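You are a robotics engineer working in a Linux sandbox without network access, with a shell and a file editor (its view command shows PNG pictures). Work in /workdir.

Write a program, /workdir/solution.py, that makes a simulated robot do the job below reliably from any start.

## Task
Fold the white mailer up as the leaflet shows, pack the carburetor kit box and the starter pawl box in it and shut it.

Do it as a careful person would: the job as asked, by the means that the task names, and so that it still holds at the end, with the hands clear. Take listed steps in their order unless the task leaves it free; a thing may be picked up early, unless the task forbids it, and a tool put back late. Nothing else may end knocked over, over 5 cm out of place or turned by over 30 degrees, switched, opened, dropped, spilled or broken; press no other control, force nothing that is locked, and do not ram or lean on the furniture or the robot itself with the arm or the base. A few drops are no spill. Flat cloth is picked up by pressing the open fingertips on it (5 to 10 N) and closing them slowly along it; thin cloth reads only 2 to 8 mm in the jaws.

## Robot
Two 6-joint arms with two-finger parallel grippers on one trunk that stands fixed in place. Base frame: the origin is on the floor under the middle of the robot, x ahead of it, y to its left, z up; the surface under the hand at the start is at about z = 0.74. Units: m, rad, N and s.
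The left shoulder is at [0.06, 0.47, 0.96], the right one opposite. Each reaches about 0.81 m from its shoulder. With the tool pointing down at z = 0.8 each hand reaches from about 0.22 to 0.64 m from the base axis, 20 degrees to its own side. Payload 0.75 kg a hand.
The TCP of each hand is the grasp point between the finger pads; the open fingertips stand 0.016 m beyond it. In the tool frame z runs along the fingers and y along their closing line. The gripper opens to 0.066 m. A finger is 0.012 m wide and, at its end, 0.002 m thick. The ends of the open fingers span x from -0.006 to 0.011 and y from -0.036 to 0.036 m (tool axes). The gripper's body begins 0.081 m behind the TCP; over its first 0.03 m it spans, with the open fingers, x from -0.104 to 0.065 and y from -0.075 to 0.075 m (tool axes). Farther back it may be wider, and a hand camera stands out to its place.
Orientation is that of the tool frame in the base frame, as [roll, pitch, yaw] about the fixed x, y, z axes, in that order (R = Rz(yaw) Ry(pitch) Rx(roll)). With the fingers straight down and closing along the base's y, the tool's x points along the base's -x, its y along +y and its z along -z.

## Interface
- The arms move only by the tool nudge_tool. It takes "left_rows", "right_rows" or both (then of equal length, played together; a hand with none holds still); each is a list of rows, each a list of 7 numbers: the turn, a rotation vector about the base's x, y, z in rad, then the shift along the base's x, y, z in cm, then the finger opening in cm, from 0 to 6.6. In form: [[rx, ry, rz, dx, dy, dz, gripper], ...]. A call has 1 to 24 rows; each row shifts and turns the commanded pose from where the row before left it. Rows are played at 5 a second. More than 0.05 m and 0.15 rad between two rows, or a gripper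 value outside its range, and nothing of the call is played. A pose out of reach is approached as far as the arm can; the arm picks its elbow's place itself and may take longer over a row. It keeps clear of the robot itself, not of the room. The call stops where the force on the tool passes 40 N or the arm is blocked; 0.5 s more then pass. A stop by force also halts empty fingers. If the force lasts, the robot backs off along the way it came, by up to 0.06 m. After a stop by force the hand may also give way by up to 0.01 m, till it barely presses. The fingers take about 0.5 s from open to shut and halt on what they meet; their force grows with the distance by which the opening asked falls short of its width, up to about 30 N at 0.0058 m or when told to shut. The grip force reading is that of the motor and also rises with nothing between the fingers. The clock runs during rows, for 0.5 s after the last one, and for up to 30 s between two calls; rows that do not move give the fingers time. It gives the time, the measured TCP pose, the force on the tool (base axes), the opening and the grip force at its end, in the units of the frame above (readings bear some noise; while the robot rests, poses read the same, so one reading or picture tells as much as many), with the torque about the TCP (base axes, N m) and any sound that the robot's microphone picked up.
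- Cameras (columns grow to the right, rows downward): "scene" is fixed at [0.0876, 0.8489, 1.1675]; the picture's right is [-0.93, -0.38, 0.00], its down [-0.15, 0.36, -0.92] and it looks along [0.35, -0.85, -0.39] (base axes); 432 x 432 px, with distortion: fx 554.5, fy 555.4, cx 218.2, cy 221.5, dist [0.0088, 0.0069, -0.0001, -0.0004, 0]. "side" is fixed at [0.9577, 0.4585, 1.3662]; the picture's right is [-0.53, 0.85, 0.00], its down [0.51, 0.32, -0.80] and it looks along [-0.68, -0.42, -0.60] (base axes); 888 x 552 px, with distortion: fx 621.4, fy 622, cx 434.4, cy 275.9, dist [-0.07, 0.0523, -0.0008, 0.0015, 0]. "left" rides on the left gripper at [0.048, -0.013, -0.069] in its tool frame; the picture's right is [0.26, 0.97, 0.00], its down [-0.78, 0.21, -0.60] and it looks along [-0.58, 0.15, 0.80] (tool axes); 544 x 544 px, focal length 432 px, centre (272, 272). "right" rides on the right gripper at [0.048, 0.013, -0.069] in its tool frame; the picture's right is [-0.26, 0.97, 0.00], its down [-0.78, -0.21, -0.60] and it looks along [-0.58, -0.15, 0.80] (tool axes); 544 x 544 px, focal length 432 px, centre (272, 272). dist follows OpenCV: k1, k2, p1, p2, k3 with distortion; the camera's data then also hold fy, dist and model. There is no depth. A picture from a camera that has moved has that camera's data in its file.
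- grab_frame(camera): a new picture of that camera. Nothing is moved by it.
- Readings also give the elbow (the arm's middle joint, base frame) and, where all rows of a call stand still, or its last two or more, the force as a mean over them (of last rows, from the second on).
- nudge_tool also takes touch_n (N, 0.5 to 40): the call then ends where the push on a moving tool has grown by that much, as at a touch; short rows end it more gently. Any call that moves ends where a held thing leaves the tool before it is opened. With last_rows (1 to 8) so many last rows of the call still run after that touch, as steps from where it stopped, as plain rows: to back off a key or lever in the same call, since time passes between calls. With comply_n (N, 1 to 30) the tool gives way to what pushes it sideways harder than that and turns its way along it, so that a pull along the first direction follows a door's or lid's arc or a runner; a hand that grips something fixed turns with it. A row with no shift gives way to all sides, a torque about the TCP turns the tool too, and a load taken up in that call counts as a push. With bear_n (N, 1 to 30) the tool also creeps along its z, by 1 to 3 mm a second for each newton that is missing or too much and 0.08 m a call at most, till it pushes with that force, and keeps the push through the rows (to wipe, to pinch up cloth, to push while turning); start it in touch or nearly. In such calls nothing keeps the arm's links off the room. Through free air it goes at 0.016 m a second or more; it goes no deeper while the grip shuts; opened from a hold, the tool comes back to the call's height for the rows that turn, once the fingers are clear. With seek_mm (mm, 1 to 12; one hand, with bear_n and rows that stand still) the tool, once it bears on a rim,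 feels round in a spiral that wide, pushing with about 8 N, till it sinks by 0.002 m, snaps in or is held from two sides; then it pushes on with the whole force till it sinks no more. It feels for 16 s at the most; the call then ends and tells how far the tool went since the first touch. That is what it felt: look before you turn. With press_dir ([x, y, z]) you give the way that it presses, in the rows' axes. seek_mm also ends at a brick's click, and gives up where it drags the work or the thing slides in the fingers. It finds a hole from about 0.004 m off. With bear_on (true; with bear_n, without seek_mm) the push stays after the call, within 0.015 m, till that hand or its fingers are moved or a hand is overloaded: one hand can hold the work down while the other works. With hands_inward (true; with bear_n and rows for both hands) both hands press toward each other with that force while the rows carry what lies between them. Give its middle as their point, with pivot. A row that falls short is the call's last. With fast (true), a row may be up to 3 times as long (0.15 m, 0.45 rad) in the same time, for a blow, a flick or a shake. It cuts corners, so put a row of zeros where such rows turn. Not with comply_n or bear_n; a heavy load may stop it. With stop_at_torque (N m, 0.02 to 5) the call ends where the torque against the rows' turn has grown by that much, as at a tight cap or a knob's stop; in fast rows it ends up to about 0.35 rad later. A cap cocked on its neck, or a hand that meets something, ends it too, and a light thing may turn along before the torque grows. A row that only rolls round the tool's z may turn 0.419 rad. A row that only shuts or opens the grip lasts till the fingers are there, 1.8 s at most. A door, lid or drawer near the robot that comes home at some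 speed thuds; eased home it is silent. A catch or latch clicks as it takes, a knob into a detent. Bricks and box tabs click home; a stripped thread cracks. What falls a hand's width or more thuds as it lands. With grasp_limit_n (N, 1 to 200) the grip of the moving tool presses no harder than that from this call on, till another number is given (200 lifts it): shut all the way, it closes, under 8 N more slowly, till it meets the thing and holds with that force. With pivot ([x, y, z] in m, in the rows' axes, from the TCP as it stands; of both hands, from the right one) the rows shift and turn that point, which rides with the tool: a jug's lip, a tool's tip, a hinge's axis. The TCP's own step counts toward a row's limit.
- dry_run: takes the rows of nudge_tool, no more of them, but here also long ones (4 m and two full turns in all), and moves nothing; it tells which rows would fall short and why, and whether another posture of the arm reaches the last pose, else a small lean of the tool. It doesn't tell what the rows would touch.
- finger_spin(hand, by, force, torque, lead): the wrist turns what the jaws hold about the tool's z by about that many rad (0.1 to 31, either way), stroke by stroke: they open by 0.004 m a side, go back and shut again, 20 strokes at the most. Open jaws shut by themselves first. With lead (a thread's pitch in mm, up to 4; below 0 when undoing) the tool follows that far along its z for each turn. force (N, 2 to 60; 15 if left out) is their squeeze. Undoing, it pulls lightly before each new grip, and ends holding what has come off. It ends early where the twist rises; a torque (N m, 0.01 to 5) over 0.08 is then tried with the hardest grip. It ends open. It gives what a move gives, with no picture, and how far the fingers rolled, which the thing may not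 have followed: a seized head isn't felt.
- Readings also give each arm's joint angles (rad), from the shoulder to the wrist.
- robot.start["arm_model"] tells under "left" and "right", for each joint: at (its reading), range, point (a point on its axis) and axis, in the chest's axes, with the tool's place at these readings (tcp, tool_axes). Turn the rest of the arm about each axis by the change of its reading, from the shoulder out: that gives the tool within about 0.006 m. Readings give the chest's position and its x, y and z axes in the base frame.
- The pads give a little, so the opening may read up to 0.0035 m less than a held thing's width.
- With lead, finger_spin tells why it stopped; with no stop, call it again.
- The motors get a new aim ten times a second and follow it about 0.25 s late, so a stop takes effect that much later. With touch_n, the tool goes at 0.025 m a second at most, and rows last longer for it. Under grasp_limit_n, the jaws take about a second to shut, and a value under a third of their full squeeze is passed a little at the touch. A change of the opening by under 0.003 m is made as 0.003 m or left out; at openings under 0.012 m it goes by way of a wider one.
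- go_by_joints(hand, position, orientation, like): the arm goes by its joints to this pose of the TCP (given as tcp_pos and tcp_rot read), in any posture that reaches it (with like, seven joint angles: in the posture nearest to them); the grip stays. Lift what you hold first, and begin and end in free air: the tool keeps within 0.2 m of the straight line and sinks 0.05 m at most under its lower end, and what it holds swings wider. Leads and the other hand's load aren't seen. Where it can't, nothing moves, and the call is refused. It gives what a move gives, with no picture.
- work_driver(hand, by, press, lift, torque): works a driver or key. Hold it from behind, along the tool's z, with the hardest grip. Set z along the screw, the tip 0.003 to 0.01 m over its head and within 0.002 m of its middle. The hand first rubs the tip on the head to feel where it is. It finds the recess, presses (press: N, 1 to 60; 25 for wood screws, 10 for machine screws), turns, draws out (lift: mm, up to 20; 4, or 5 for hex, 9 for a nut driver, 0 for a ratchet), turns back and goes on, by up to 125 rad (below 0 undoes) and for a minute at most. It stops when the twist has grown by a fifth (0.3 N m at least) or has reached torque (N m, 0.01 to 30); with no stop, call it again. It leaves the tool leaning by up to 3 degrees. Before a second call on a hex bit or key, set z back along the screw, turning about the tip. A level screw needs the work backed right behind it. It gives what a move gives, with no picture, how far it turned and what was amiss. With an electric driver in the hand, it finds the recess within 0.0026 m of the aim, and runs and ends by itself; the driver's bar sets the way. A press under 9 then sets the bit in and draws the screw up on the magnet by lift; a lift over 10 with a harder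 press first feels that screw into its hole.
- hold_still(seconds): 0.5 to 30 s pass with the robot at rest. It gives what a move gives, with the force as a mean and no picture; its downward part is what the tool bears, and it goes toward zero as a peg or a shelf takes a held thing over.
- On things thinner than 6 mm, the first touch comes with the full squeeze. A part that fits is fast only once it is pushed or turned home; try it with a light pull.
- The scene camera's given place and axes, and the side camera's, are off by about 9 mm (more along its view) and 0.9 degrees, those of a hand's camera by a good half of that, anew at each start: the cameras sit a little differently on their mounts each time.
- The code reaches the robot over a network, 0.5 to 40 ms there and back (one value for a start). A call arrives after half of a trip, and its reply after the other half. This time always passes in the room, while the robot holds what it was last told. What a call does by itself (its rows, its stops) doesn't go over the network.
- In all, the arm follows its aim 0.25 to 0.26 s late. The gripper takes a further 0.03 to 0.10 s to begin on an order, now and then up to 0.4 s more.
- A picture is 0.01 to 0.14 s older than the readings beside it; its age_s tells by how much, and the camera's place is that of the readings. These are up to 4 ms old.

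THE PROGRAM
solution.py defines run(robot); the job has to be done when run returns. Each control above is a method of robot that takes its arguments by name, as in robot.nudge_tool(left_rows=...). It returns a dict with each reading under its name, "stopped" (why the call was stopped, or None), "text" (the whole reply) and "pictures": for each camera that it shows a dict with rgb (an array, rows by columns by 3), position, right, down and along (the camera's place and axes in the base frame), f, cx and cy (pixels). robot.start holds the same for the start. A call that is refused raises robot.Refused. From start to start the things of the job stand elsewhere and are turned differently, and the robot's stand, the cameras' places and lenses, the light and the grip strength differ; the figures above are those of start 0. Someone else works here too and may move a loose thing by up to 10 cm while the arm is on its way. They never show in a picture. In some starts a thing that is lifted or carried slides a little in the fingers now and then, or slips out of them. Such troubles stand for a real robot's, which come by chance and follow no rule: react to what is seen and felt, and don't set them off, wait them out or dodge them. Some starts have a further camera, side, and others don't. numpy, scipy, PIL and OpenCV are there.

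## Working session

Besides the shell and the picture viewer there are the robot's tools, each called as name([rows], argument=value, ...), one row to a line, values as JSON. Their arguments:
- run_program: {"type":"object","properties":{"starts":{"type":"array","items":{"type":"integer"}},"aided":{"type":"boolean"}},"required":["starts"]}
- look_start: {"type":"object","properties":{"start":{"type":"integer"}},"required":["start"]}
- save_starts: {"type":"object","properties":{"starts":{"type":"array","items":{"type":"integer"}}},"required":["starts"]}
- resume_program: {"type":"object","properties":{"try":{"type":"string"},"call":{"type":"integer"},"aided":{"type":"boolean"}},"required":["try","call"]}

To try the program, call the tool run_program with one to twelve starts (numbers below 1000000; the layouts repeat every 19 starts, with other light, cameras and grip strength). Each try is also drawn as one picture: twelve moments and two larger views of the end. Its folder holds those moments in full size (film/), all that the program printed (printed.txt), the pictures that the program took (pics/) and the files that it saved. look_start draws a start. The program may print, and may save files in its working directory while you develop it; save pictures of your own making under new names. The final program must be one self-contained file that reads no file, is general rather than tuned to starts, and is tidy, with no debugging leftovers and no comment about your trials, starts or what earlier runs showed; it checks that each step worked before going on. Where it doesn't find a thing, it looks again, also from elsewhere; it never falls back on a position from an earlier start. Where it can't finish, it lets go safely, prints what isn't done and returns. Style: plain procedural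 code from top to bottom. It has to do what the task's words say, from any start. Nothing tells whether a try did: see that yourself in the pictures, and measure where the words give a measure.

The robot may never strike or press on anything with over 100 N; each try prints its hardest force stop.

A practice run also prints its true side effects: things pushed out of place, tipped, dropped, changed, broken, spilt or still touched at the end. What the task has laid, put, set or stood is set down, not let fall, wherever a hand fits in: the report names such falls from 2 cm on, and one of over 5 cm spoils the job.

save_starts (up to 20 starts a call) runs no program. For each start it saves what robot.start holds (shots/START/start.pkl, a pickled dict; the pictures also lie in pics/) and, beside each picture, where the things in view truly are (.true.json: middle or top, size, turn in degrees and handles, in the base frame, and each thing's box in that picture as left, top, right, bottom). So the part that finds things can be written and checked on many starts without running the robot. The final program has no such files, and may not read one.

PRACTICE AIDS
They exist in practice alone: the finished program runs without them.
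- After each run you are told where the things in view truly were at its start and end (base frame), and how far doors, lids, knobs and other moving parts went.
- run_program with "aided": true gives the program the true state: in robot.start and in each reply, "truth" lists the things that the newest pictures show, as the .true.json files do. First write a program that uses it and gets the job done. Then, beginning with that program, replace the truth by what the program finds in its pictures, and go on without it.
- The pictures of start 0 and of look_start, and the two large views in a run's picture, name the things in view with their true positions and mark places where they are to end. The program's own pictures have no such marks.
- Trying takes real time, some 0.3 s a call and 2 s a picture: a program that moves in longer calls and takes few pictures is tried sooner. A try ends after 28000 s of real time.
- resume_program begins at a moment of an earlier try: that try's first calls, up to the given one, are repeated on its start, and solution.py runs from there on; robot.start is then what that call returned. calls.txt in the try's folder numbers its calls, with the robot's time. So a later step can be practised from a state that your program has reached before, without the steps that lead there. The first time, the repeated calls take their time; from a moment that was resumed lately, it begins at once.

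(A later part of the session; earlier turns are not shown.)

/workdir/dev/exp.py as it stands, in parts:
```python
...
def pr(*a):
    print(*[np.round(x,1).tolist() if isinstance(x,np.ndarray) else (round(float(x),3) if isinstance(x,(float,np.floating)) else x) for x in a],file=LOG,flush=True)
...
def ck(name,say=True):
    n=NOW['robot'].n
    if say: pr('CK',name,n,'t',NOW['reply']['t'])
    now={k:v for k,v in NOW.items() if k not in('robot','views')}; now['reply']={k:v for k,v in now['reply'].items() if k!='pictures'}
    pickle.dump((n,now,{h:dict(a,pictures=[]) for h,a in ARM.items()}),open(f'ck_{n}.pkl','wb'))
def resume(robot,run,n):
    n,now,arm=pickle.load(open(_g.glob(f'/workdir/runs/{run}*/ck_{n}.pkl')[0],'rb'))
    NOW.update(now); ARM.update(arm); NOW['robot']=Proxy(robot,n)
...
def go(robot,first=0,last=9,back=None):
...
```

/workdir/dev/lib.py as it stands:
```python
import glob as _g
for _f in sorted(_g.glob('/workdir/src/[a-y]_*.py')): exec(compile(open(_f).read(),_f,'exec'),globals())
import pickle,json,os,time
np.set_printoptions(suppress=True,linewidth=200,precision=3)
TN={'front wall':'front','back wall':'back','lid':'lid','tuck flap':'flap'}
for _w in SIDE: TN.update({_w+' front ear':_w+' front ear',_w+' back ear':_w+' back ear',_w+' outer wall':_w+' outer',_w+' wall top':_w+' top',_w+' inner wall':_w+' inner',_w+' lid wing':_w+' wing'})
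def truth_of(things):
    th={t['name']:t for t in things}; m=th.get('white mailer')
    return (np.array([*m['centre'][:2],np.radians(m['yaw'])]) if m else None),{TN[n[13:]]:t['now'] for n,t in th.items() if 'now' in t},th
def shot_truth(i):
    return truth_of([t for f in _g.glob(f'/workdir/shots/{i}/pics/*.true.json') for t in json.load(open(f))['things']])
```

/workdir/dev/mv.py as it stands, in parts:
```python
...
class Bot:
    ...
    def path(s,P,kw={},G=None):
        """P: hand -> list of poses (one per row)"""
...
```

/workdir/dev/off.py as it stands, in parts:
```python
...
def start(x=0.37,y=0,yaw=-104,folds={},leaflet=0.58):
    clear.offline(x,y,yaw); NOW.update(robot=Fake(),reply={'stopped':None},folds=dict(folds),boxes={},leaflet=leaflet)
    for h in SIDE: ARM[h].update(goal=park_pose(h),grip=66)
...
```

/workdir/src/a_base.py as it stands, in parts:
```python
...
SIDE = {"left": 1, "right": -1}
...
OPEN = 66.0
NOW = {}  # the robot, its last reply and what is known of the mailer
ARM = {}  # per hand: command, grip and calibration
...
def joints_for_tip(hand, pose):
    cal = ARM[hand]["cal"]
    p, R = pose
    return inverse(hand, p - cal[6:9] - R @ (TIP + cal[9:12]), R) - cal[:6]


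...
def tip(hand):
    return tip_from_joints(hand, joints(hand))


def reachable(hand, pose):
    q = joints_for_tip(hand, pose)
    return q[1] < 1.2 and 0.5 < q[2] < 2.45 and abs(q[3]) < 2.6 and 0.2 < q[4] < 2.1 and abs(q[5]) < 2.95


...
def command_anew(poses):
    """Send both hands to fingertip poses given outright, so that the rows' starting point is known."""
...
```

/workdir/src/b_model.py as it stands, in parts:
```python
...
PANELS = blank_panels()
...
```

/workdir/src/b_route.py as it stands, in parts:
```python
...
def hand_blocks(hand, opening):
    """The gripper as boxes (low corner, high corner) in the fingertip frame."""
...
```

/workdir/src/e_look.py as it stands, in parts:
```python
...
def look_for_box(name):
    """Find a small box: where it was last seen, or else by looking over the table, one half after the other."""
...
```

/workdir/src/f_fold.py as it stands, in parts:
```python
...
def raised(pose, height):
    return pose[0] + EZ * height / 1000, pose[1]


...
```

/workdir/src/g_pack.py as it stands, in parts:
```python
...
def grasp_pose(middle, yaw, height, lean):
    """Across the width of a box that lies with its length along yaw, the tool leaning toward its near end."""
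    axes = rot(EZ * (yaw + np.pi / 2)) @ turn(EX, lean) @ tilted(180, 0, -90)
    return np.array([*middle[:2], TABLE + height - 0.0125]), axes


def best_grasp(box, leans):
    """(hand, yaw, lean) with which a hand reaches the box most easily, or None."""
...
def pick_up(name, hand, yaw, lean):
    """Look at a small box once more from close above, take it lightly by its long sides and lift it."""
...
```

View /tmp/m.png

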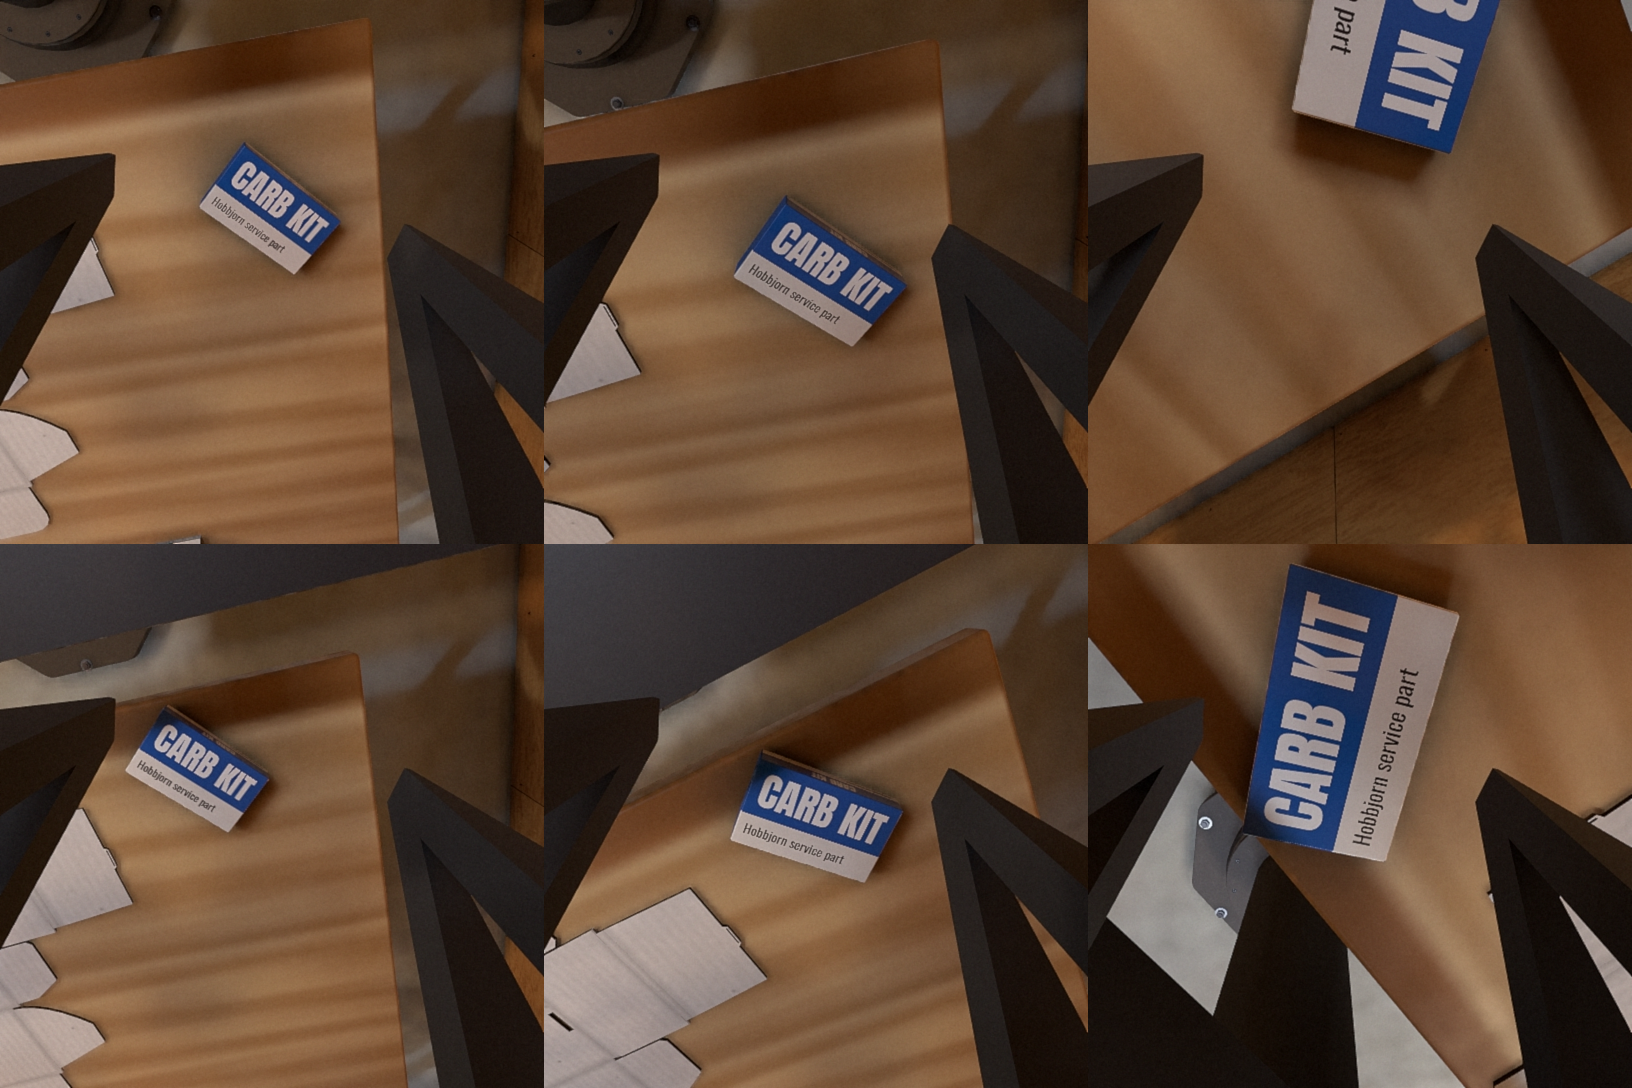

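```bash
cd /workdir; sed -n 120,260p dev/exp.py; grep -n "def pick_up" -A32 src/g_pack.py; grep -n "def best_grasp" -A16 src/g_pack.py
```

```text
        if qs[:,2].min()<0.5 or abs(qs[:,3]).max()>2.75 or qs[:,4].min()<0.22 or qs[:,4].max()>2.05 or abs(qs[:,5]).max()>2.97: pr('   JOINTS',h,where,qs[:,2:].min(0),qs[:,2:].max(0))
    return _play(paths,grips,free,**o)
lib.play=dev_play
BOXN={'carb':'carburetor kit box','pawl':'starter pawl box'}
def true_boxes():
    th=truth_of(NOW['truth'])[2]
    for k,n in BOXN.items():
        if n in th: NOW['boxes'][k]=dict(middle=np.array(th[n]['centre'])+[*NOW['toff'][:2],0],yaw=np.radians(th[n]['yaw']),size=np.array(th[n]['size']))
def B():
    th=truth_of(NOW['truth'])[2]
    return ' '.join(f"{k}{np.round(in_mailer(np.array(th[n]['centre'])+[*NOW['toff'][:2],0])).tolist()} y{th[n]['yaw']-np.degrees(NOW['place'][2]):.0f} t{th[n]['tilt']}" for k,n in BOXN.items() if n in th)
# recording of pictures for offline vision work
REC=[]
_snap=lib.snap
def rec_snap(name):
    p=_snap(name); REC.append(dict({k:v for k,v in p.items() if k!='rgb'},png=cv2.imencode('.png',p['rgb'])[1].tobytes(),truth=NOW.get('truth'),tag=NOW.get('tag'),
        hands={h:(joints(h),gap(h)) for h in SIDE},cam=camera_of(p),mount=ARM[name]['mount'] if name in SIDE else None,t=NOW['reply']['t'])); return p
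lib.snap=snap=rec_snap
def save_rec(**k): pickle.dump(dict(pics=REC,arm={h:dict(a,pictures=[]) for h,a in ARM.items()},now={a:b for a,b in NOW.items() if a not in('robot','views','reply')},**k),open('rec.pkl','wb'))
def load_rec(run):
    d=pickle.load(open(sorted(_g.glob(f"/workdir/runs/{run}*/rec.pkl"))[0],'rb'))
    for p in d['pics']: p['rgb']=cv2.imdecode(np.frombuffer(p.pop('png'),np.uint8),1)
    ARM.update(d['arm']); NOW.clear(); NOW.update(d['now']); return d
import glob as _g

def go(robot,first=0,last=9,back=None):
    t0=time.time()
    try:
        if back: resume(robot,*back)
        else: begin(Proxy(robot))
        for st in list(STAGES.values())[first:last]: st()
        pr('DONE')
    except Stuck as e: pr('FAILED',str(e))
    except Exception as e:
        import traceback; pr(traceback.format_exc())
    finally:
        pr('calls',NOW['robot'].n,'pics',len(REC),'cpu',round(time.process_time()),'real',round(time.time()-t0)); save_rec(start=robot.start.get('truth'))

_look=lib.look; _lfb=lib.look_for_box
def seen_look(*doubt):
    NOW['tag']=('look',NOW['robot'].n,doubt,NOW['place'].copy(),dict(NOW['folds']),list(NOW['packed']),NOW.get('tref')); old=NOW['place'].copy(); k=len(REC)
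    try: _look(*doubt)
    finally: NOW['tag']=None
    f=NOW['folds']; s=' '.join(f'{short(n)}={v:.0f}' for n,v in f.items() if abs(v)>7)
    if 'tref' in NOW:
        NOW['truth']=[t for p in REC[k:] for t in p['truth']]; pl,tf,th=truth_of(NOW['truth'])
        s+=' ERR '+' '.join(f'{short(n)}{f[n]-v:+.0f}' for n,v in tf.items() if abs(f[n]-v)>(2 if n in('front','back') else 8))
        if pl is not None: e=to_cal(pl)-NOW['place']; e[2]=(e[2]+np.pi)%(2*np.pi)-np.pi; s+=str((e*[1000,1000,57.3]).round().astype(int).tolist())
    pr('LOOK',NOW['robot'].n,(NOW['place']*[1000,1000,57.3]).round().astype(int),'moved',((NOW['place']-old)*[1000,1000,57.3]).round().astype(int),s); ck('auto',False)
def seen_box(name):
    NOW['tag']=('box',name,NOW['place'].copy(),dict(NOW['folds']),NOW.get('tref'))
    try: b=_lfb(name)
    finally: NOW['tag']=None
    pr('BOX',name[:4],b['middle']*1000,np.degrees(b['yaw'])); return b
lib.look=seen_look; lib.look_for_box=seen_box
28:def pick_up(name, hand, yaw, lean):
29-    """Look at a small box once more from close above, take it lightly by its long sides and lift it."""
30-    box = NOW["boxes"][name]
31-    fly(hand, raised(grasp_pose(box["middle"], yaw, box["size"][2], lean), 55), OPEN)
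32-    settle(hand)
33-    seen = find_box(name, snap(hand), box["middle"], 0.02)
34-    twist = seen and (seen["yaw"] - yaw + np.pi / 2) % np.pi - np.pi / 2
35-    if not seen or np.linalg.norm(seen["middle"] - box["middle"]) > 0.02 or abs(twist) > 0.2:
36-        raise Stuck("the %s is no longer where it was seen" % name)
37-    trace(("hover", np.round((seen["middle"] - box["middle"]) * 1000, 1).tolist(), round(twist, 3)))
38-    grasp = grasp_pose(seen["middle"], yaw + twist, box["size"][2], lean)
39-    move(free=True, **{hand: raised(grasp, 22)})
40-    settle(hand)
41-    move(step=8, **{hand: grasp})
42-    if tip(hand)[0][2] > grasp[0][2] + 0.007:
43-        raise Stuck("the fingers did not get down beside the %s" % name)
44-    grip(options={"grasp_limit_n": 10}, **{hand: 0})
45-    trace(gap(hand), hand)
46-    NOW.update(carrying=box, taken=(hand, grasp))
47-    check_hold(hand)
48-    move(step=12, **{hand: raised(grasp, 45)})
49-    check_hold(hand)
50-
51-
52-def check_hold(hand):
53-    if abs(gap(hand) + 1 - NOW["carrying"]["size"][1] * 1000) > 4:
54-        raise Stuck("the box is not in the jaws")
55-
56-
57-def put_back():
58-    """Set a box that is still in the jaws down where it was taken; of one that slipped out, note where it fell."""
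59-    box, (hand, grasp) = NOW["carrying"], NOW["taken"]
60-    if gap(hand) > 15 and np.linalg.norm((tip(hand)[0] - grasp[0])[:2]) > 0.02:
14:def best_grasp(box, leans):
15-    """(hand, yaw, lean) with which a hand reaches the box most easily, or None."""
16-    for lean in leans:
17-        choices = []
18-        for hand, side in SIDE.items():
19-            for yaw in (box["yaw"], box["yaw"] + np.pi):
20-                pose = grasp_pose(box["middle"], yaw, box["size"][2], lean)
21-                if reachable(hand, pose) and reachable(hand, raised(pose, 50)) and joints_for_tip(hand, pose)[4] > 0.3:
22-                    choices.append((abs(joints_for_tip(hand, pose)[5]) - 20 * side * box["middle"][1], hand, yaw, lean))
23-        if choices:
24-            return min(choices)[1:]
25-    return None
26-
27-
28-def pick_up(name, hand, yaw, lean):
29-    """Look at a small box once more from close above, take it lightly by its long sides and lift it."""
30-    box = NOW["boxes"][name]
```

```bash
cd /workdir; cat > solution.py <<'E'
import sys
sys.path.insert(0,'/workdir/dev')
from exp import *
_pu=lib.pick_up
def pu(name,hand,yaw,lean):
    ck('pick')
    try: _pu(name,hand,yaw,lean)
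    except Stuck as e:
        pr('STUCK',str(e),hand,np.degrees(yaw),lean,'tip',tip(hand)[0]*1000,'goal',ARM[hand]['goal'][0]*1000)
        pr(NOW['reply']['text'][:1500])
        if 'get down' in str(e):
            p,R=tip(hand)
            picks = np.array(np.meshgrid([0, 1], [0, 1], [0, 1])).reshape(3, -1).T
            for b in hand_blocks(hand,OPEN)[:4]:
                c=p+b[picks,[0,1,2]]@R.T; pr(c[np.argmin(np.maximum(c[:,0]-.17,c[:,2]-.825))]*1000)
            raise RuntimeError('end')
        raise
lib.pick_up=pu
def run(robot):
    go(robot,0,1)
E
```

```text
(no output)
```

run_program(starts=[110], aided=true)

```text
start 110: the program ran to its end; ended at 301 s after 177 calls; force stops 0; side effects: none; picture: runs/064_start110/film.png
truly, at the start (base frame, m): white mailer middle [0.347, -0.027, 0.741], turned -86.0 degrees; carburetor kit box middle [0.329, 0.338, 0.749], turned 42.0 degrees; white mailer inside top [0.351, -0.026, 0.743], turned -86.0 degrees; starter pawl box middle [0.292, -0.367, 0.75], turned -39.0 degrees; white mailer left back ear middle [0.424, 0.087, 0.741], turned to 0.0 degrees (shut 90.0, open 0.0); white mailer left outer wall middle [0.338, 0.096, 0.741], turned to -0.0 degrees (shut 90.0, open 0.0); white mailer left wall top middle [0.335, 0.134, 0.741], turned to -0.0 degrees (shut 90.0, open 0.0); white mailer left inner wall middle [0.333, 0.171, 0.741], turned to -0.0 degrees (shut 90.0, open 0.0); white mailer left lid wing middle [0.509, 0.088, 0.741], turned to 0.0 degrees (shut 90.0, open 0.0); white mailer back wall middle [0.433, -0.02, 0.741], turned to -0.0 degrees (shut 90.0, open 0.0); white mailer left front ear middle [0.255, 0.075, 0.741], turned to -0.0 degrees (shut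 90.0, open 0.0); white mailer lid middle [0.517, -0.014, 0.741], turned to -0.0 degrees (shut 90.0, open 0.0); white mailer right outer wall middle [0.356, -0.149, 0.741], turned to -0.0 degrees (shut 90.0, open 0.0); white mailer right wall top middle [0.358, -0.187, 0.741], turned to -0.0 degrees (shut 90.0, open 0.0); white mailer front wall middle [0.261, -0.033, 0.741], turned to 0.0 degrees (shut 90.0, open 0.0); white mailer right front ear middle [0.27, -0.14, 0.741], turned to -0.0 degrees (shut 90.0, open 0.0)
truly, at the end (base frame, m): white mailer middle [0.375, -0.002, 0.742], turned -105.0 degrees; carburetor kit box middle [0.449, 0.339, 0.749], turned -90.0 degrees; white mailer inside top [0.378, -0.003, 0.743], turned -105.0 degrees; starter pawl box middle [0.441, -0.366, 0.75], turned 90.0 degrees; white mailer right inner wall middle [0.324, -0.194, 0.742], turned to 0.0 degrees (shut 90.0, open 0.0); white mailer right wall top middle [0.334, -0.158, 0.742], turned to 0.0 degrees (shut 90.0, open 0.0); white mailer right outer wall middle [0.343, -0.121, 0.742], turned to 0.0 degrees (shut 90.0, open 0.0); white mailer right back ear middle [0.429, -0.128, 0.741], turned to -0.0 degrees (shut 90.0, open 0.0); white mailer right lid wing middle [0.513, -0.144, 0.742], turned to 0.0 degrees (shut 90.0, open 0.0); white mailer left inner wall middle [0.425, 0.189, 0.742], turned to -0.0 degrees (shut 90.0, open 0.0); white mailer left wall top middle [0.415, 0.153, 0.742], turned to 0.1 degrees (shut 90.0, open 0.0); white mailer right front ear middle [0.266, -0.085, 0.742], turned to 0.0 degrees (shut 90.0, open 0.0); white mailer left front ear middle [0.32, 0.123, 0.742], turned to 0.0 degrees (shut 90.0, open 0.0); yellow towel middle [0.474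, -0.665, 0.763], its own corners [[0.461, -0.653, 0.743], [0.436, -0.766, 0.772], [0.4, -0.726, 0.756], [0.578, -0.612, 0.745]], 23% lying open; white mailer left outer wall middle [0.406, 0.117, 0.741], turned to -0.0 degrees (shut 90.0, open 0.0); white mailer back wall middle [0.458, -0.024, 0.742], turned to 0.0 degrees (shut 90.0, open 0.0)
truly, parts that move: white mailer left back ear turns from 90 (shut) to 0 (open) degrees: 0 at the start, 0 to 0 on the way, 0 at the end; white mailer left outer wall turns from 90 (shut) to 0 (open) degrees: -0 at the start, -0 to -0 on the way, -0 at the end; white mailer left wall top turns from 90 (shut) to 0 (open) degrees: -0 at the start, -0 to 0.1 on the way, 0.1 at the end; white mailer left inner wall turns from 90 (shut) to 0 (open) degrees: -0 at the start, -0 to -0 on the way, -0 at the end; white mailer left lid wing turns from 90 (shut) to 0 (open) degrees: 0 at the start, 0 to 0 on the way, 0 at the end; white mailer back wall turns from 90 (shut) to 0 (open) degrees: -0 at the start, -0 to -0 on the way, 0 at the end; white mailer left front ear turns from 90 (shut) to 0 (open) degrees: -0 at the start, -0 to -0 on the way, 0 at the end; white mailer lid turns from 90 (shut) to 0 (open) degrees: -0 at the start, -0 to -0 on the way, 0 at the end
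```

```bash
cd /workdir; cut -c1-400 runs/064*/log.txt | head -70
```

```text
  ('blank', 0.8678431510925293, array([ 0.366, -0.02 , -1.518])) 
  ('cal', 8, 8, [0.0, 0.1]) 
  ('cal', [1.6, 1.6, 2.1, 0.9, 2.7, 1.1, 1.3, 1.9]) 
toff [-6.4, -0.4, -0.0]
  ('leaflet', np.float64(0.6700000000000002))  |d 0 0 1 0 t0
  ('box', 'carb', np.float64(0.81))  |d 0 0 1 0 t0
  ('box', 'carb', np.float64(0.73))  |d 0 0 1 0 t0
BOX carb [323.3, 337.3, 749.4] 42.205
  ('STEP', 'set the carburetor kit box aside')  |d 0 0 1 0 t0
CK pick 34 t 62.5
  ('box', 'carb', np.float64(0.83))  |d 0 0 1 0 t0
  ('hover', [-1.1, 0.8, -0.5], np.float64(0.001))  |d 0 0 1 0 t0
  50.7 l:(-365,8,5.6) e(1,1,0) F[-1,-3,3]  |d 0 0 1 0 t0
  ('aside', array([0.446, 0.337, 0.749]), np.float64(0.029789473684210557))  |d 0 0 1 0 t0
  ('box', 'carb', np.float64(0.83))  |d 0 0 1 0 t0
  ('box', 'carb', np.float64(0.81))  |d 0 0 1 0 t0
BOX carb [443.2, 338.3, 748.8] 90.159
  ('box', 'star', np.float64(0.86))  |d 0 0 1 0 t0
  ('box', 'star', np.float64(0.84))  |d 0 0 1 0 t0
BOX star [284.8, -366.3, 750.6] 140.996
  ('STEP', 'set the starter pawl box aside')  |d 0 0 1 0 t0
CK pick 55 t 102.6
  ('box', 'star', np.float64(0.78))  |d 0 0 1 0 t0
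  ('hover', [0.3, -0.7, -0.2], np.float64(0.001))  |d 0 0 1 0 t0
  41.0 r:(333,-81,7.2) e(-2,-2,-0) F[0,1,3]  |d 0 0 1 0 t0
  ('aside', array([ 0.434, -0.366,  0.751]), np.float64(0.023210526315789477))  |d 0 0 1 0 t0
  ('box', 'star', np.float64(0.84))  |d 0 0 1 0 t0
  ('box', 'star', np.float64(0.83))  |d 0 0 1 0 t0
BOX star [432.7, -366.6, 750.5] 89.997
  ('STEP', 'slide the blank between the arms')  |d 0 0 1 0 t0
  ('dragged', 1.4) l:(-110,16,2.0) e(15,3,11) F[6,6,4] r:(89,40,2.4) e(-4,11,11) F[-3,4,6]  |d 1 -4 1 2 t0
  ('fit', 0.025, np.float64(0.71))  |d 1 -4 2 2 t0
LOOK 98 [381, 11, -111] moved [-3, 0, 2]  ERR [-1, 1, 0]
  ('STEP', 'slide the blank between the arms')  |d -0 -1 2 -0 t0
  ('dragged', 1.4) l:(-94,-8,2.5) e(5,3,11) F[-4,-4,2] r:(89,56,2.0) e(-8,-2,11) F[7,-8,13]  |d -3 2 2 -2 t0
  ('fit', 0.025, np.float64(0.7))  |d -3 2 2 -2 t0
LOOK 125 [370, -3, -105] moved [4, 1, -2]  ERR [-1, 1, 0]
   JOINTS right ['fly_empty:51'] [1.7, -0.8, 0.2, 0.1] [2.1, -0.1, 1.1, 0.1]
  ('cal', 16, 16, [0.0, 0.0])  |d -1 -1 2 -0 t0
  ('cal', [4.2, 0.9, 2.3, 1.6, 1.9, 1.9, 2.6, 1.1, 2.8, 1.2, 1.5, 1.7, 2.2, 2.5, 1.5, 1.8])  |d -0 2 2 -0 t0
toff [-8.4, -0.2, 0.0]
  ('box', 'carb', np.float64(0.82))  |d 0 0 2 0 t0
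  ('box', 'carb', np.float64(0.8))  |d 0 0 2 0 t0
BOX carb [442.1, 338.6, 748.8] 89.961
  ('box', 'star', np.float64(0.83))  |d 0 0 2 0 t0
  ('box', 'star', np.float64(0.83))  |d 0 0 2 0 t0
BOX star [430.9, -366.0, 750.5] 89.836
DONE
calls 177 pics 56 cpu 33 real 272
```

```bash
cd /workdir; cat > solution.py <<'E'
import sys
sys.path.insert(0,'/workdir/dev')
from exp import *
def run(robot):
    resume(robot,'064_start110',34)
    NOW['reply']=robot.start
    command_anew({h:tip(h) for h in SIDE})
    name='carburetor kit box'
    box=lib.look_for_box(name)
    hand,yaw,lean=best_grasp(box,(17,32,2)); pr(hand,np.degrees(yaw),lean)
    _n=robot.nudge_tool
    try: pick_up(name,hand,yaw,lean)
    except Stuck as e:
        pr('STUCK',str(e),hand,np.degrees(yaw),lean,'tip',tip(hand)[0]*1000,'goal',ARM[hand]['goal'][0]*1000)
        pr(NOW['reply']['text'][:1500])
        p,R=tip(hand)
        picks = np.array(np.meshgrid([0, 1], [0, 1], [0, 1])).reshape(3, -1).T
        for b in hand_blocks(hand,OPEN)[:4]:
            c=p+b[picks,[0,1,2]]@R.T; pr(c[np.argmin(np.maximum(c[:,0]-.17,c[:,2]-.825))]*1000)
E
```

```text
(no output)
```

resume_program(try="063_start110", call=45, aided=true)

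```text
start 110: the program ran to its end; ended at 99 s after 12 calls; force stops 0; side effects: none; picture: runs/065_start110/film.png
truly, at the start (base frame, m): white mailer middle [0.347, -0.027, 0.741], turned -86.0 degrees; carburetor kit box middle [0.329, 0.338, 0.749], turned 42.0 degrees; white mailer inside top [0.351, -0.026, 0.743], turned -86.0 degrees; starter pawl box middle [0.292, -0.367, 0.75], turned -39.0 degrees; white mailer left back ear middle [0.424, 0.087, 0.741], turned to 0.0 degrees (shut 90.0, open 0.0); white mailer left outer wall middle [0.338, 0.096, 0.741], turned to -0.0 degrees (shut 90.0, open 0.0); white mailer left wall top middle [0.335, 0.134, 0.741], turned to -0.0 degrees (shut 90.0, open 0.0); white mailer left inner wall middle [0.333, 0.171, 0.741], turned to -0.0 degrees (shut 90.0, open 0.0); white mailer left lid wing middle [0.509, 0.088, 0.741], turned to 0.0 degrees (shut 90.0, open 0.0); white mailer back wall middle [0.433, -0.02, 0.741], turned to -0.0 degrees (shut 90.0, open 0.0); white mailer left front ear middle [0.255, 0.075, 0.741], turned to -0.0 degrees (shut 90.0, open 0.0); white mailer lid middle [0.517, -0.014, 0.741], turned to -0.0 degrees (shut 90.0, open 0.0); white mailer right outer wall middle [0.356, -0.149, 0.741], turned to -0.0 degrees (shut 90.0, open 0.0); white mailer right wall top middle [0.358, -0.187, 0.741], turned to -0.0 degrees (shut 90.0, open 0.0); white mailer front wall middle [0.261, -0.033, 0.741], turned to 0.0 degrees (shut 90.0, open 0.0); white mailer right front ear middle [0.27, -0.14, 0.741], turned to -0.0 degrees (shut 90.0, open 0.0)
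truly, at the end (base frame, m): white mailer middle [0.347, -0.027, 0.741], turned -86.0 degrees; carburetor kit box middle [0.274, 0.295, 0.749], turned 42.0 degrees; white mailer inside top [0.351, -0.026, 0.743], turned -86.0 degrees; starter pawl box middle [0.292, -0.367, 0.75], turned -39.0 degrees; white mailer left inner wall middle [0.333, 0.171, 0.741], turned to -0.0 degrees (shut 90.0, open 0.0); white mailer left wall top middle [0.335, 0.134, 0.741], turned to -0.0 degrees (shut 90.0, open 0.0); white mailer left outer wall middle [0.338, 0.096, 0.741], turned to -0.0 degrees (shut 90.0, open 0.0); white mailer left front ear middle [0.255, 0.075, 0.741], turned to -0.0 degrees (shut 90.0, open 0.0); white mailer left back ear middle [0.424, 0.087, 0.741], turned to 0.0 degrees (shut 90.0, open 0.0); white mailer right inner wall middle [0.361, -0.224, 0.741], turned to -0.0 degrees (shut 90.0, open 0.0); white mailer right wall top middle [0.358, -0.187, 0.741], turned to -0.0 degrees (shut 90.0, open 0.0); white mailer left lid wing middle [0.509, 0.088, 0.741], turned to 0.0 degrees (shut 90.0, open 0.0); white mailer right outer wall middle [0.356, -0.149, 0.741], turned to -0.0 degrees (shut 90.0, open 0.0); white mailer front wall middle [0.261, -0.033, 0.741], turned to 0.0 degrees (shut 90.0, open 0.0); white mailer right front ear middle [0.27, -0.14, 0.741], turned to -0.0 degrees (shut 90.0, open 0.0); white mailer back wall middle [0.433, -0.02, 0.741], turned to -0.0 degrees (shut 90.0, open 0.0)
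truly, parts that move: white mailer left back ear turns from 90 (shut) to 0 (open) degrees: 0 at the start, 0 to 0 on the way, 0 at the end; white mailer left outer wall turns from 90 (shut) to 0 (open) degrees: -0 at the start, -0 to -0 on the way, -0 at the end; white mailer left wall top turns from 90 (shut) to 0 (open) degrees: -0 at the start, -0 to -0 on the way, -0 at the end; white mailer left inner wall turns from 90 (shut) to 0 (open) degrees: -0 at the start, -0 to -0 on the way, -0 at the end; white mailer left lid wing turns from 90 (shut) to 0 (open) degrees: 0 at the start, 0 to 0 on the way, 0 at the end; white mailer back wall turns from 90 (shut) to 0 (open) degrees: -0 at the start, -0 to -0 on the way, -0 at the end; white mailer left front ear turns from 90 (shut) to 0 (open) degrees: -0 at the start, -0 to -0 on the way, -0 at the end; white mailer lid turns from 90 (shut) to 0 (open) degrees: -0 at the start, -0 to -0 on the way, -0 at the end
```

```bash
cd /workdir; cut -c1-400 runs/065*/log.txt | head -70
```

```text
GBJ left None
GBJ right None
  ('box', 'carb', np.float64(0.76))  |d 0 0 1 0 t0
  ('box', 'carb', np.float64(0.82))  |d 0 0 1 0 t0
BOX carb [268.0, 294.0, 749.8] 42.18
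left 222.18 17
  ('box', 'carb', np.float64(0.82))  |d 0 0 1 0 t0
  ('hover', [0.0, -1.3, -0.3], np.float64(-0.008))  |d 0 0 1 0 t0
   TIGHT left ['pick_up:41'] -8
REACH left hand out of reach, approached as fa
STUCK the fingers did not get down beside the carburetor kit box left 222.18 17 tip [268.6, 292.8, 757.8] goal [268.6, 292.8, 757.8]
t: 99.2
left_tcp_pos: [0.2614, 0.2883, 0.7706]
left_tcp_rot: [3.086, -0.246, 0.883]
left_wrist_force: [-5.9, 3.7, 10.2]
left_torque: [-0.8, 0.62, -0.46]
left_finger_gap: 0.0659
left_grip_force: 0.0
left_joint angles: [0.918, 0.265, 0.0, 2.424, -0.532, 0.515, -0.873]
left_elbow: [0.143, 0.3621, 1.2339]
left hand out of reach, approached as far as the arm can: row 2 (row 2: the arm would meet the robot's body; short by 0.004 m and 0.0 rad)
right_tcp_pos: [0.3266, -0.3562, 0.9842]
right_tcp_rot: [3.121, 0.04, -2.815]
right_wrist_force: [0.7, 0.1, 1.7]
right_torque: [-0.03, 0.02, 0.03]
right_finger_gap: 0.0659
right_grip_force: 0.1
right_joint angles: [0.391, -0.218, 0.0, 2.066, 0.019, 1.253, 0.058]
right_elbow: [0.0529, -0.4729, 1.2661]
left joints allow a turn about the tool's z of: [0.175, 0.0]
chest position: [0.0, -0.0001, 0.9601]
chest axes: [[1.0, 0.0, 0.0], [0.0, 1.0, 0.0], [0.0, 0.0, 1.0]]
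[180.8, 318.2, 836.8]
[242.6, 303.6, 867.9]
[139.0, 225.2, 829.8]
[187.8, 272.5, 857.6]
```

```bash
cd /workdir; cat dev/off.py; cat > /tmp/e.py <<'E'
from off import *
import off
start(0.37,0,-105,dict.fromkeys(PANELS,0.0),0.6)
picks = np.array(np.meshgrid([0, 1], [0, 1], [0, 1])).reshape(3, -1).T
def plat(hand,pose):
    p,R=pose; x,y,z=(p + hand_blocks(hand,OPEN)[:, picks, [0, 1, 2]].reshape(-1, 3) @ R.T).T
    return min(np.maximum(x - 0.17, z - 0.825).min(),np.hypot(x - 0.06, np.abs(y) - 0.47).min() - 0.08)
for leans in ((17,),(17,32,2),(17,32,2,-15,-30)):
  print(leans)
  for x in np.arange(.20,.58,.02):
    s=''
    for y in np.arange(0,.58,.04):
        n=0
        for yaw in np.radians(np.arange(0,180,20)):
            ok=False
            for lean in leans:
              for hand in SIDE:
                for yw in (yaw,yaw+np.pi):
                    pose=grasp_pose(np.array([x,y,.749]),yw,.018,lean)
                    ok|=reachable(hand, pose) and reachable(hand, raised(pose, 50)) and joints_for_tip(hand, pose)[4] > 0.3 and plat(hand,pose)>0.008
            n+=ok
        s+=' %d'%n if n<9 else ' .'
    print('%.2f'%x,s)
E
dev/dp /tmp/e.py
```

```text
"""Fake robot for offline checks of the motions."""
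import os,sys
sys.path.insert(0,'/workdir/dev'); os.chdir('/workdir/pics')
import exp
from exp import *
import clear
exp.LOG=sys.stdout
class Fake:
    Refused=ValueError
    def hold_still(s,**k): return NOW['reply']
WORST={}; WATCH=[None]
def fake_play(paths,grips=None,free=False,**o):
    for h,p in paths.items():
        ARM[h]['goal']=p[-1]; ARM[h]['aim']=joints_for_tip(h,p[-1])
        if grips and h in grips: ARM[h]['grip']=float(np.broadcast_to(grips[h],len(p))[-1])
    return True
exp._play=fake_play
lib.tip=lambda h:ARM[h]['goal']; lib.joints=lambda h:joints_for_tip(h,ARM[h]['goal']); lib.gap=lambda h:ARM[h]['grip']
lib.trace=lambda *a:None; lib.pressed=lambda h,p,f:p; lib.settle=lambda *a,**k:None
def _td(h,p): lib.move(**{h:p}); return 0
lib.touch_down=_td
def start(x=0.37,y=0,yaw=-104,folds={},leaflet=0.58):
    clear.offline(x,y,yaw); NOW.update(robot=Fake(),reply={'stopped':None},folds=dict(folds),boxes={},leaflet=leaflet)
    for h in SIDE: ARM[h].update(goal=park_pose(h),grip=66)
def rep(tag,folds={},limit=8,**poses):
    clear.report(tag,{h:p[0] for h,p in poses.items()},{h:p[1] for h,p in poses.items()},dict(NOW['folds'],**folds),limit)
(17,)
0.20  1 1 1 1 1 1 1 1 0 0 0 0 0 0 0
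0.22  3 3 3 3 3 3 3 3 2 0 0 0 0 0 0
0.24  7 7 7 7 7 7 7 6 5 4 0 0 0 0 3
0.26  . . . . . . . 8 7 6 5 4 3 4 6
0.28  . . . . . . . . . 8 7 6 6 6 7
0.30  . . . . . . . . . . . 8 8 8 .
0.32  . . . . . . . . . . . . . . .
0.34  . . . . . . . . . . . . . . .
0.36  . . . . . . . . . . . . . . .
0.38  . . . . . . . . . . . . . . .
0.40  . . . . . . . . . . . . . . .
0.42  . . . . . . . . . . . . . . .
0.44  . . 8 . . . . . . . . . . . .
0.46  . 8 8 8 . . . . . . . . . . .
0.48  7 7 8 8 . . . . . . . . . . .
0.50  6 6 8 8 8 . . . . . . . . . .
0.52  2 4 7 8 8 . . . . . . . . . .
0.54  0 3 6 8 8 . 8 . . . . . . . .
0.56  0 0 4 6 . . 8 8 . . . . . . .
(17, 32, 2)
0.20  3 3 3 3 3 3 3 3 3 2 2 0 0 2 2
0.22  5 5 5 5 5 5 5 5 5 4 4 4 4 4 4
0.24  7 7 7 7 7 7 7 6 6 6 6 6 6 6 6
0.26  . . . . . . . . 8 7 8 8 7 8 7
0.28  . . . . . . . . . . . 8 . 8 .
0.30  . . . . . . . . . . . . . . .
0.32  . . . . . . . . . . . . . . .
0.34  . . . . . . . . . . . . . . .
0.36  . . . . . . . . . . . . . . .
0.38  . . . . . . . . . . . . . . .
0.40  . . . . . . . . . . . . . . .
0.42  . . . . . . . . . . . . . . .
0.44  . . . . . . . . . . . . . . .
0.46  . 8 . . . . . . . . . . . . .
0.48  . . . . . . . . . . . . . . .
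0.50  . 8 8 . . . . . . . . . . . .
0.52  . 8 7 . . . . . . . . . . . .
0.54  6 6 6 8 . . . . . . . . . . .
0.56  4 4 6 7 . . . . . . . . . . .
(17, 32, 2, -15, -30)
0.20  3 3 3 3 3 3 3 3 3 2 2 0 0 2 2
0.22  5 5 5 5 5 5 5 5 5 4 4 4 4 4 4
0.24  7 7 7 7 7 7 7 6 6 6 6 6 6 6 6
0.26  . . . . . . . . 8 7 8 8 7 8 7
0.28  . . . . . . . . . . . 8 . 8 .
0.30  . . . . . . . . . . . . . . .
0.32  . . . . . . . . . . . . . . .
0.34  . . . . . . . . . . . . . . .
0.36  . . . . . . . . . . . . . . .
0.38  . . . . . . . . . . . . . . .
0.40  . . . . . . . . . . . . . . .
0.42  . . . . . . . . . . . . . . .
0.44  . . . . . . . . . . . . . . .
0.46  . . . . . . . . . . . . . . .
0.48  . . . . . . . . . . . . . . .
0.50  . . . . . . . . . . . . . . .
0.52  . . 8 . . . . . . . . . . . .
0.54  8 7 7 . . . . . . . . . . . .
0.56  6 5 7 7 . . . . . . . . . . .
```

```bash
cd /workdir; python - <<'E'
import json,glob
for s in range(19):
    for f in sorted(glob.glob(f'shots/{s}/pics/*.true.json')+glob.glob(f'shots/{s}/*.true.json')):
        d=json.load(open(f))
        if s==0 and 'scene' in f: print(str(d)[:600])
        break
E
ls shots shots/0 shots/0/pics
```

```text
shots:
0
1
10
11
12
13
14
15
16
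17
18
2
3
4
5
6
7
8
9

shots/0:
pics
start.pkl

shots/0/pics:
000_left.json
000_left.png
000_left.true.json
000_right.json
000_right.png
000_right.true.json
000_scene.json
000_scene.png
000_scene.true.json
000_side.json
000_side.png
000_side.true.json
```

```bash
cd /workdir; grep -n -B6 -A8 go_by_joints runs/063_start108/calls.txt | sed -n 12,80p | cut -c1-200; ls runs/063_start108/film;  ls runs/063_start108/pics | grep png | sed -n 45,75p | tr '\n' ' '
```

```text
210-210 376.6 s nudge_tool
211-211 377.6 s nudge_tool
212-212 378.5 s nudge_tool
213-213 379.7 s nudge_tool
214-214 381.6 s nudge_tool
215-215 384.9 s nudge_tool
216:216 385.7 s go_by_joints
217:217 386.5 s go_by_joints
218-218 388.0 s nudge_tool
219-219 390.4 s nudge_tool
220-220 392.7 s nudge_tool
221-221 395.9 s nudge_tool
222-222 398.2 s nudge_tool
223-223 398.3 s grab_frame
224-224 398.5 s grab_frame
225-225 398.7 s grab_frame
--
765-765 1379.6 s nudge_tool
766-766 1385.2 s nudge_tool
767-767 1386.7 s nudge_tool
768-768 1387.9 s nudge_tool
769-769 1389.0 s nudge_tool
770-770 1391.6 s nudge_tool
771:771 1392.4 s go_by_joints
772:772 1393.2 s go_by_joints
773-773 1393.9 s nudge_tool
774-774 1395.3 s nudge_tool
775-775 1396.7 s nudge_tool
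776-776 1397.9 s nudge_tool
777-777 1399.2 s nudge_tool
778-778 1400.6 s nudge_tool
779-779 1401.9 s nudge_tool
780-780 1403.3 s nudge_tool
00_0s.png
01_71s.png
02_122s.png
03_233s.png
04_367s.png
05_560s.png
06_659s.png
07_814s.png
08_929s.png
09_1200s.png
10_1310s.png
11_1429s.png
173_left.png 175_left.png 178_right.png 180_right.png 183_right.png 185_right.png 188_right.png 191_right.png 193_right.png 195_right.png 197_scene.png 198_side.png 201_left.png 203_left.png 206_right.png 209_right.png 238_left.png 239_right.png 240_scene.png 241_side.png 257_left.png 258_right.png 259_scene.png 260_side.png 295_left.png 296_right.png 297_scene.png 298_side.png 328_left.png 329_right.png 330_scene.png 
```

View /workdir/runs/063_start108/film.png

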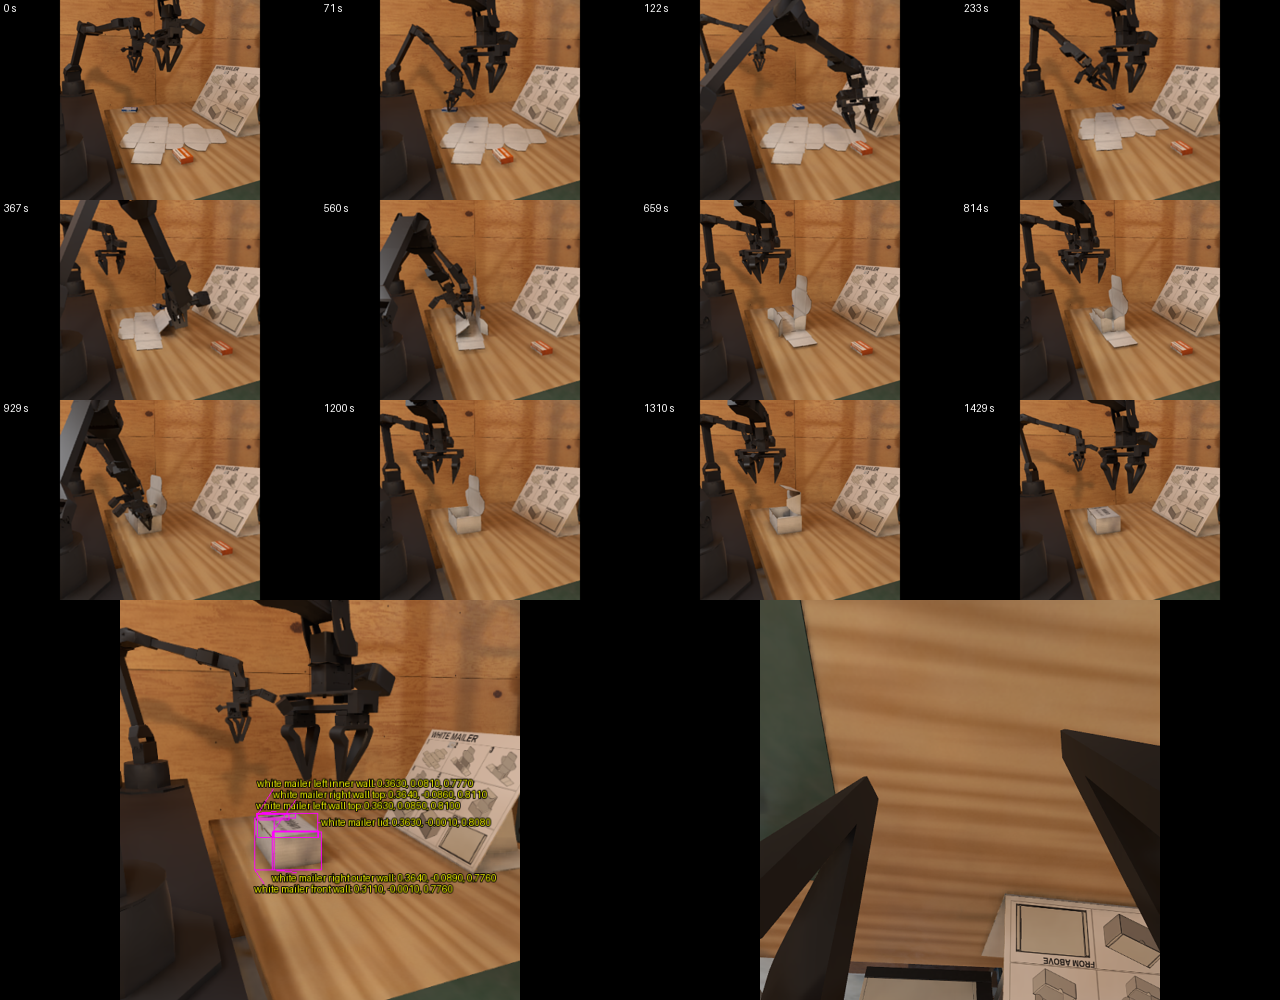

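```bash
cd /workdir; cat > solution.py <<'E'
def run(robot):
    print(robot.start['text'][:1300])
E
```

```text
(no output)
```

resume_program(try="063_start108", call=215)

```text
start 108: the program ran to its end; ended at 385 s after 0 calls; force stops 0; side effects: parts mailer left side is still touched; picture: runs/066_start108/film.png
truly, at the start (base frame, m): white mailer middle [0.381, -0.11, 0.741], turned -115.0 degrees; carburetor kit box middle [0.361, 0.282, 0.749], turned -26.0 degrees; white mailer inside top [0.384, -0.112, 0.743], turned -115.0 degrees; starter pawl box middle [0.402, -0.329, 0.75], turned -90.0 degrees; white mailer left front ear middle [0.35, 0.023, 0.741], turned to -0.0 degrees (shut 90.0, open 0.0); white mailer left wall top middle [0.45, 0.035, 0.741], turned to -0.0 degrees (shut 90.0, open 0.0); white mailer left outer wall middle [0.433, 0.001, 0.741], turned to -0.0 degrees (shut 90.0, open 0.0); white mailer left inner wall middle [0.465, 0.068, 0.741], turned to -0.0 degrees (shut 90.0, open 0.0); white mailer right wall top middle [0.312, -0.256, 0.741], turned to -0.0 degrees (shut 90.0, open 0.0); white mailer right back ear middle [0.411, -0.244, 0.741], turned to 0.0 degrees (shut 90.0, open 0.0); white mailer right inner wall middle [0.296, -0.289, 0.741], turned to -0.0 degrees (shut 90.0, open 0.0); white mailer right outer wall middle [0.328, -0.221, 0.741], turned to -0.0 degrees (shut 90.0, open 0.0); white mailer front wall middle [0.303, -0.074, 0.741], turned to 0.0 degrees (shut 90.0, open 0.0); white mailer right lid wing middle [0.49, -0.275, 0.741], turned to 0.0 degrees (shut 90.0, open 0.0); white mailer left back ear middle [0.503, -0.049, 0.741], turned to 0.0 degrees (shut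 90.0, open 0.0); white mailer right front ear middle [0.258, -0.171, 0.741], turned to -0.0 degrees (shut 90.0, open 0.0)
truly, at the end (base frame, m): white mailer middle [0.375, -0.01, 0.742], turned -103.0 degrees; carburetor kit box middle [0.543, 0.287, 0.749], turned -90.0 degrees; white mailer inside top [0.379, -0.011, 0.743], turned -103.0 degrees; starter pawl box middle [0.551, -0.329, 0.75], turned -90.0 degrees; white mailer left wall top middle [0.411, 0.147, 0.741], turned to 0.4 degrees (shut 90.0, open 0.0); white mailer left outer wall middle [0.402, 0.11, 0.741], turned to -0.0 degrees (shut 90.0, open 0.0); white mailer left inner wall middle [0.419, 0.183, 0.742], turned to -0.0 degrees (shut 90.0, open 0.0); white mailer left back ear middle [0.473, 0.079, 0.764], turned to 0.1 degrees (shut 90.0, open 0.0); white mailer left front ear middle [0.316, 0.114, 0.742], turned to 0.0 degrees (shut 90.0, open 0.0); white mailer right inner wall middle [0.332, -0.203, 0.742], turned to 0.0 degrees (shut 90.0, open 0.0); white mailer left lid wing middle [0.532, 0.06, 0.822], turned to 0.0 degrees (shut 90.0, open 0.0); white mailer back wall middle [0.45, -0.027, 0.765], turned to 43.0 degrees (shut 90.0, open 0.0); white mailer right wall top middle [0.34, -0.167, 0.742], turned to 0.0 degrees (shut 90.0, open 0.0); white mailer front wall middle [0.292, 0.009, 0.742], turned to 0.0 degrees (shut 90.0, open 0.0); white mailer right front ear middle [0.269, -0.096, 0.742], turned to 0.0 degrees (shut 90.0, open 0.0); white mailer right outer wall middle [0.348, -0.13, 0.742], turned to -0.0 degrees (shut 90.0, open 0.0)
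truly, parts that move: white mailer left front ear turns from 90 (shut) to 0 (open) degrees: -0 at the start, -0 to -0 on the way, 0 at the end; white mailer left wall top turns from 90 (shut) to 0 (open) degrees: -0 at the start, -0 to 0.4 on the way, 0.4 at the end; white mailer left outer wall turns from 90 (shut) to 0 (open) degrees: -0 at the start, -0 to 0.1 on the way, -0 at the end; white mailer left inner wall turns from 90 (shut) to 0 (open) degrees: -0 at the start, -0 to -0 on the way, -0 at the end; white mailer right wall top turns from 90 (shut) to 0 (open) degrees: -0 at the start, -0 to -0 on the way, 0 at the end; white mailer right back ear turns from 90 (shut) to 0 (open) degrees: 0 at the start, 0 to 44.2 on the way, 18.8 at the end; white mailer right inner wall turns from 90 (shut) to 0 (open) degrees: -0 at the start, -0 to -0 on the way, 0 at the end; white mailer right outer wall turns from 90 (shut) to 0 (open) degrees: -0 at the start, -0 to -0 on the way, -0 at the end
t: 384.9
left_tcp_pos: [0.4102, 0.1409, 0.7606]
left_tcp_rot: [-3.138, 0.667, 1.421]
left_wrist_force: [5.6, -2.9, 23.2]
left_torque: [-0.09, 0.27, -0.29]
left_finger_gap: 0.066
left_grip_force: 0.0
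left_joint angles: [0.511, 0.693, 0.0, 1.78, 1.068, 0.723, -2.065]
left_elbow: [0.267, 0.3541, 1.1529]
right_tcp_pos: [0.2162, -0.2639, 0.8147]
right_tcp_rot: [2.646, 0.105, -1.531]
right_wrist_force: [1.2, 0.9, 2.9]
right_torque: [-0.11, 0.07, 0.02]
right_finger_gap: 0.0
right_grip_force: 23.6
right_joint angles: [0.649, 0.279, 0.0, 2.232, 0.414, 1.038, -1.276]
right_elbow: [0.171, -0.3849, 1.2321]
right hand out of reach, approached as far as the arm can: row 11 (row 11: the arm would meet the robot's body; short by 0.006 m and 0.017 rad)
right joints allow a turn about the tool's z of: [4.189, -1.745]
chest position: [-0.0002, -0.0002, 0.9601]
chest axes: [[1.0, 0.0, 0.0003], [0.0, 1.0, 0.0002], [-0.0003, -0.0002, 1.0]]
```

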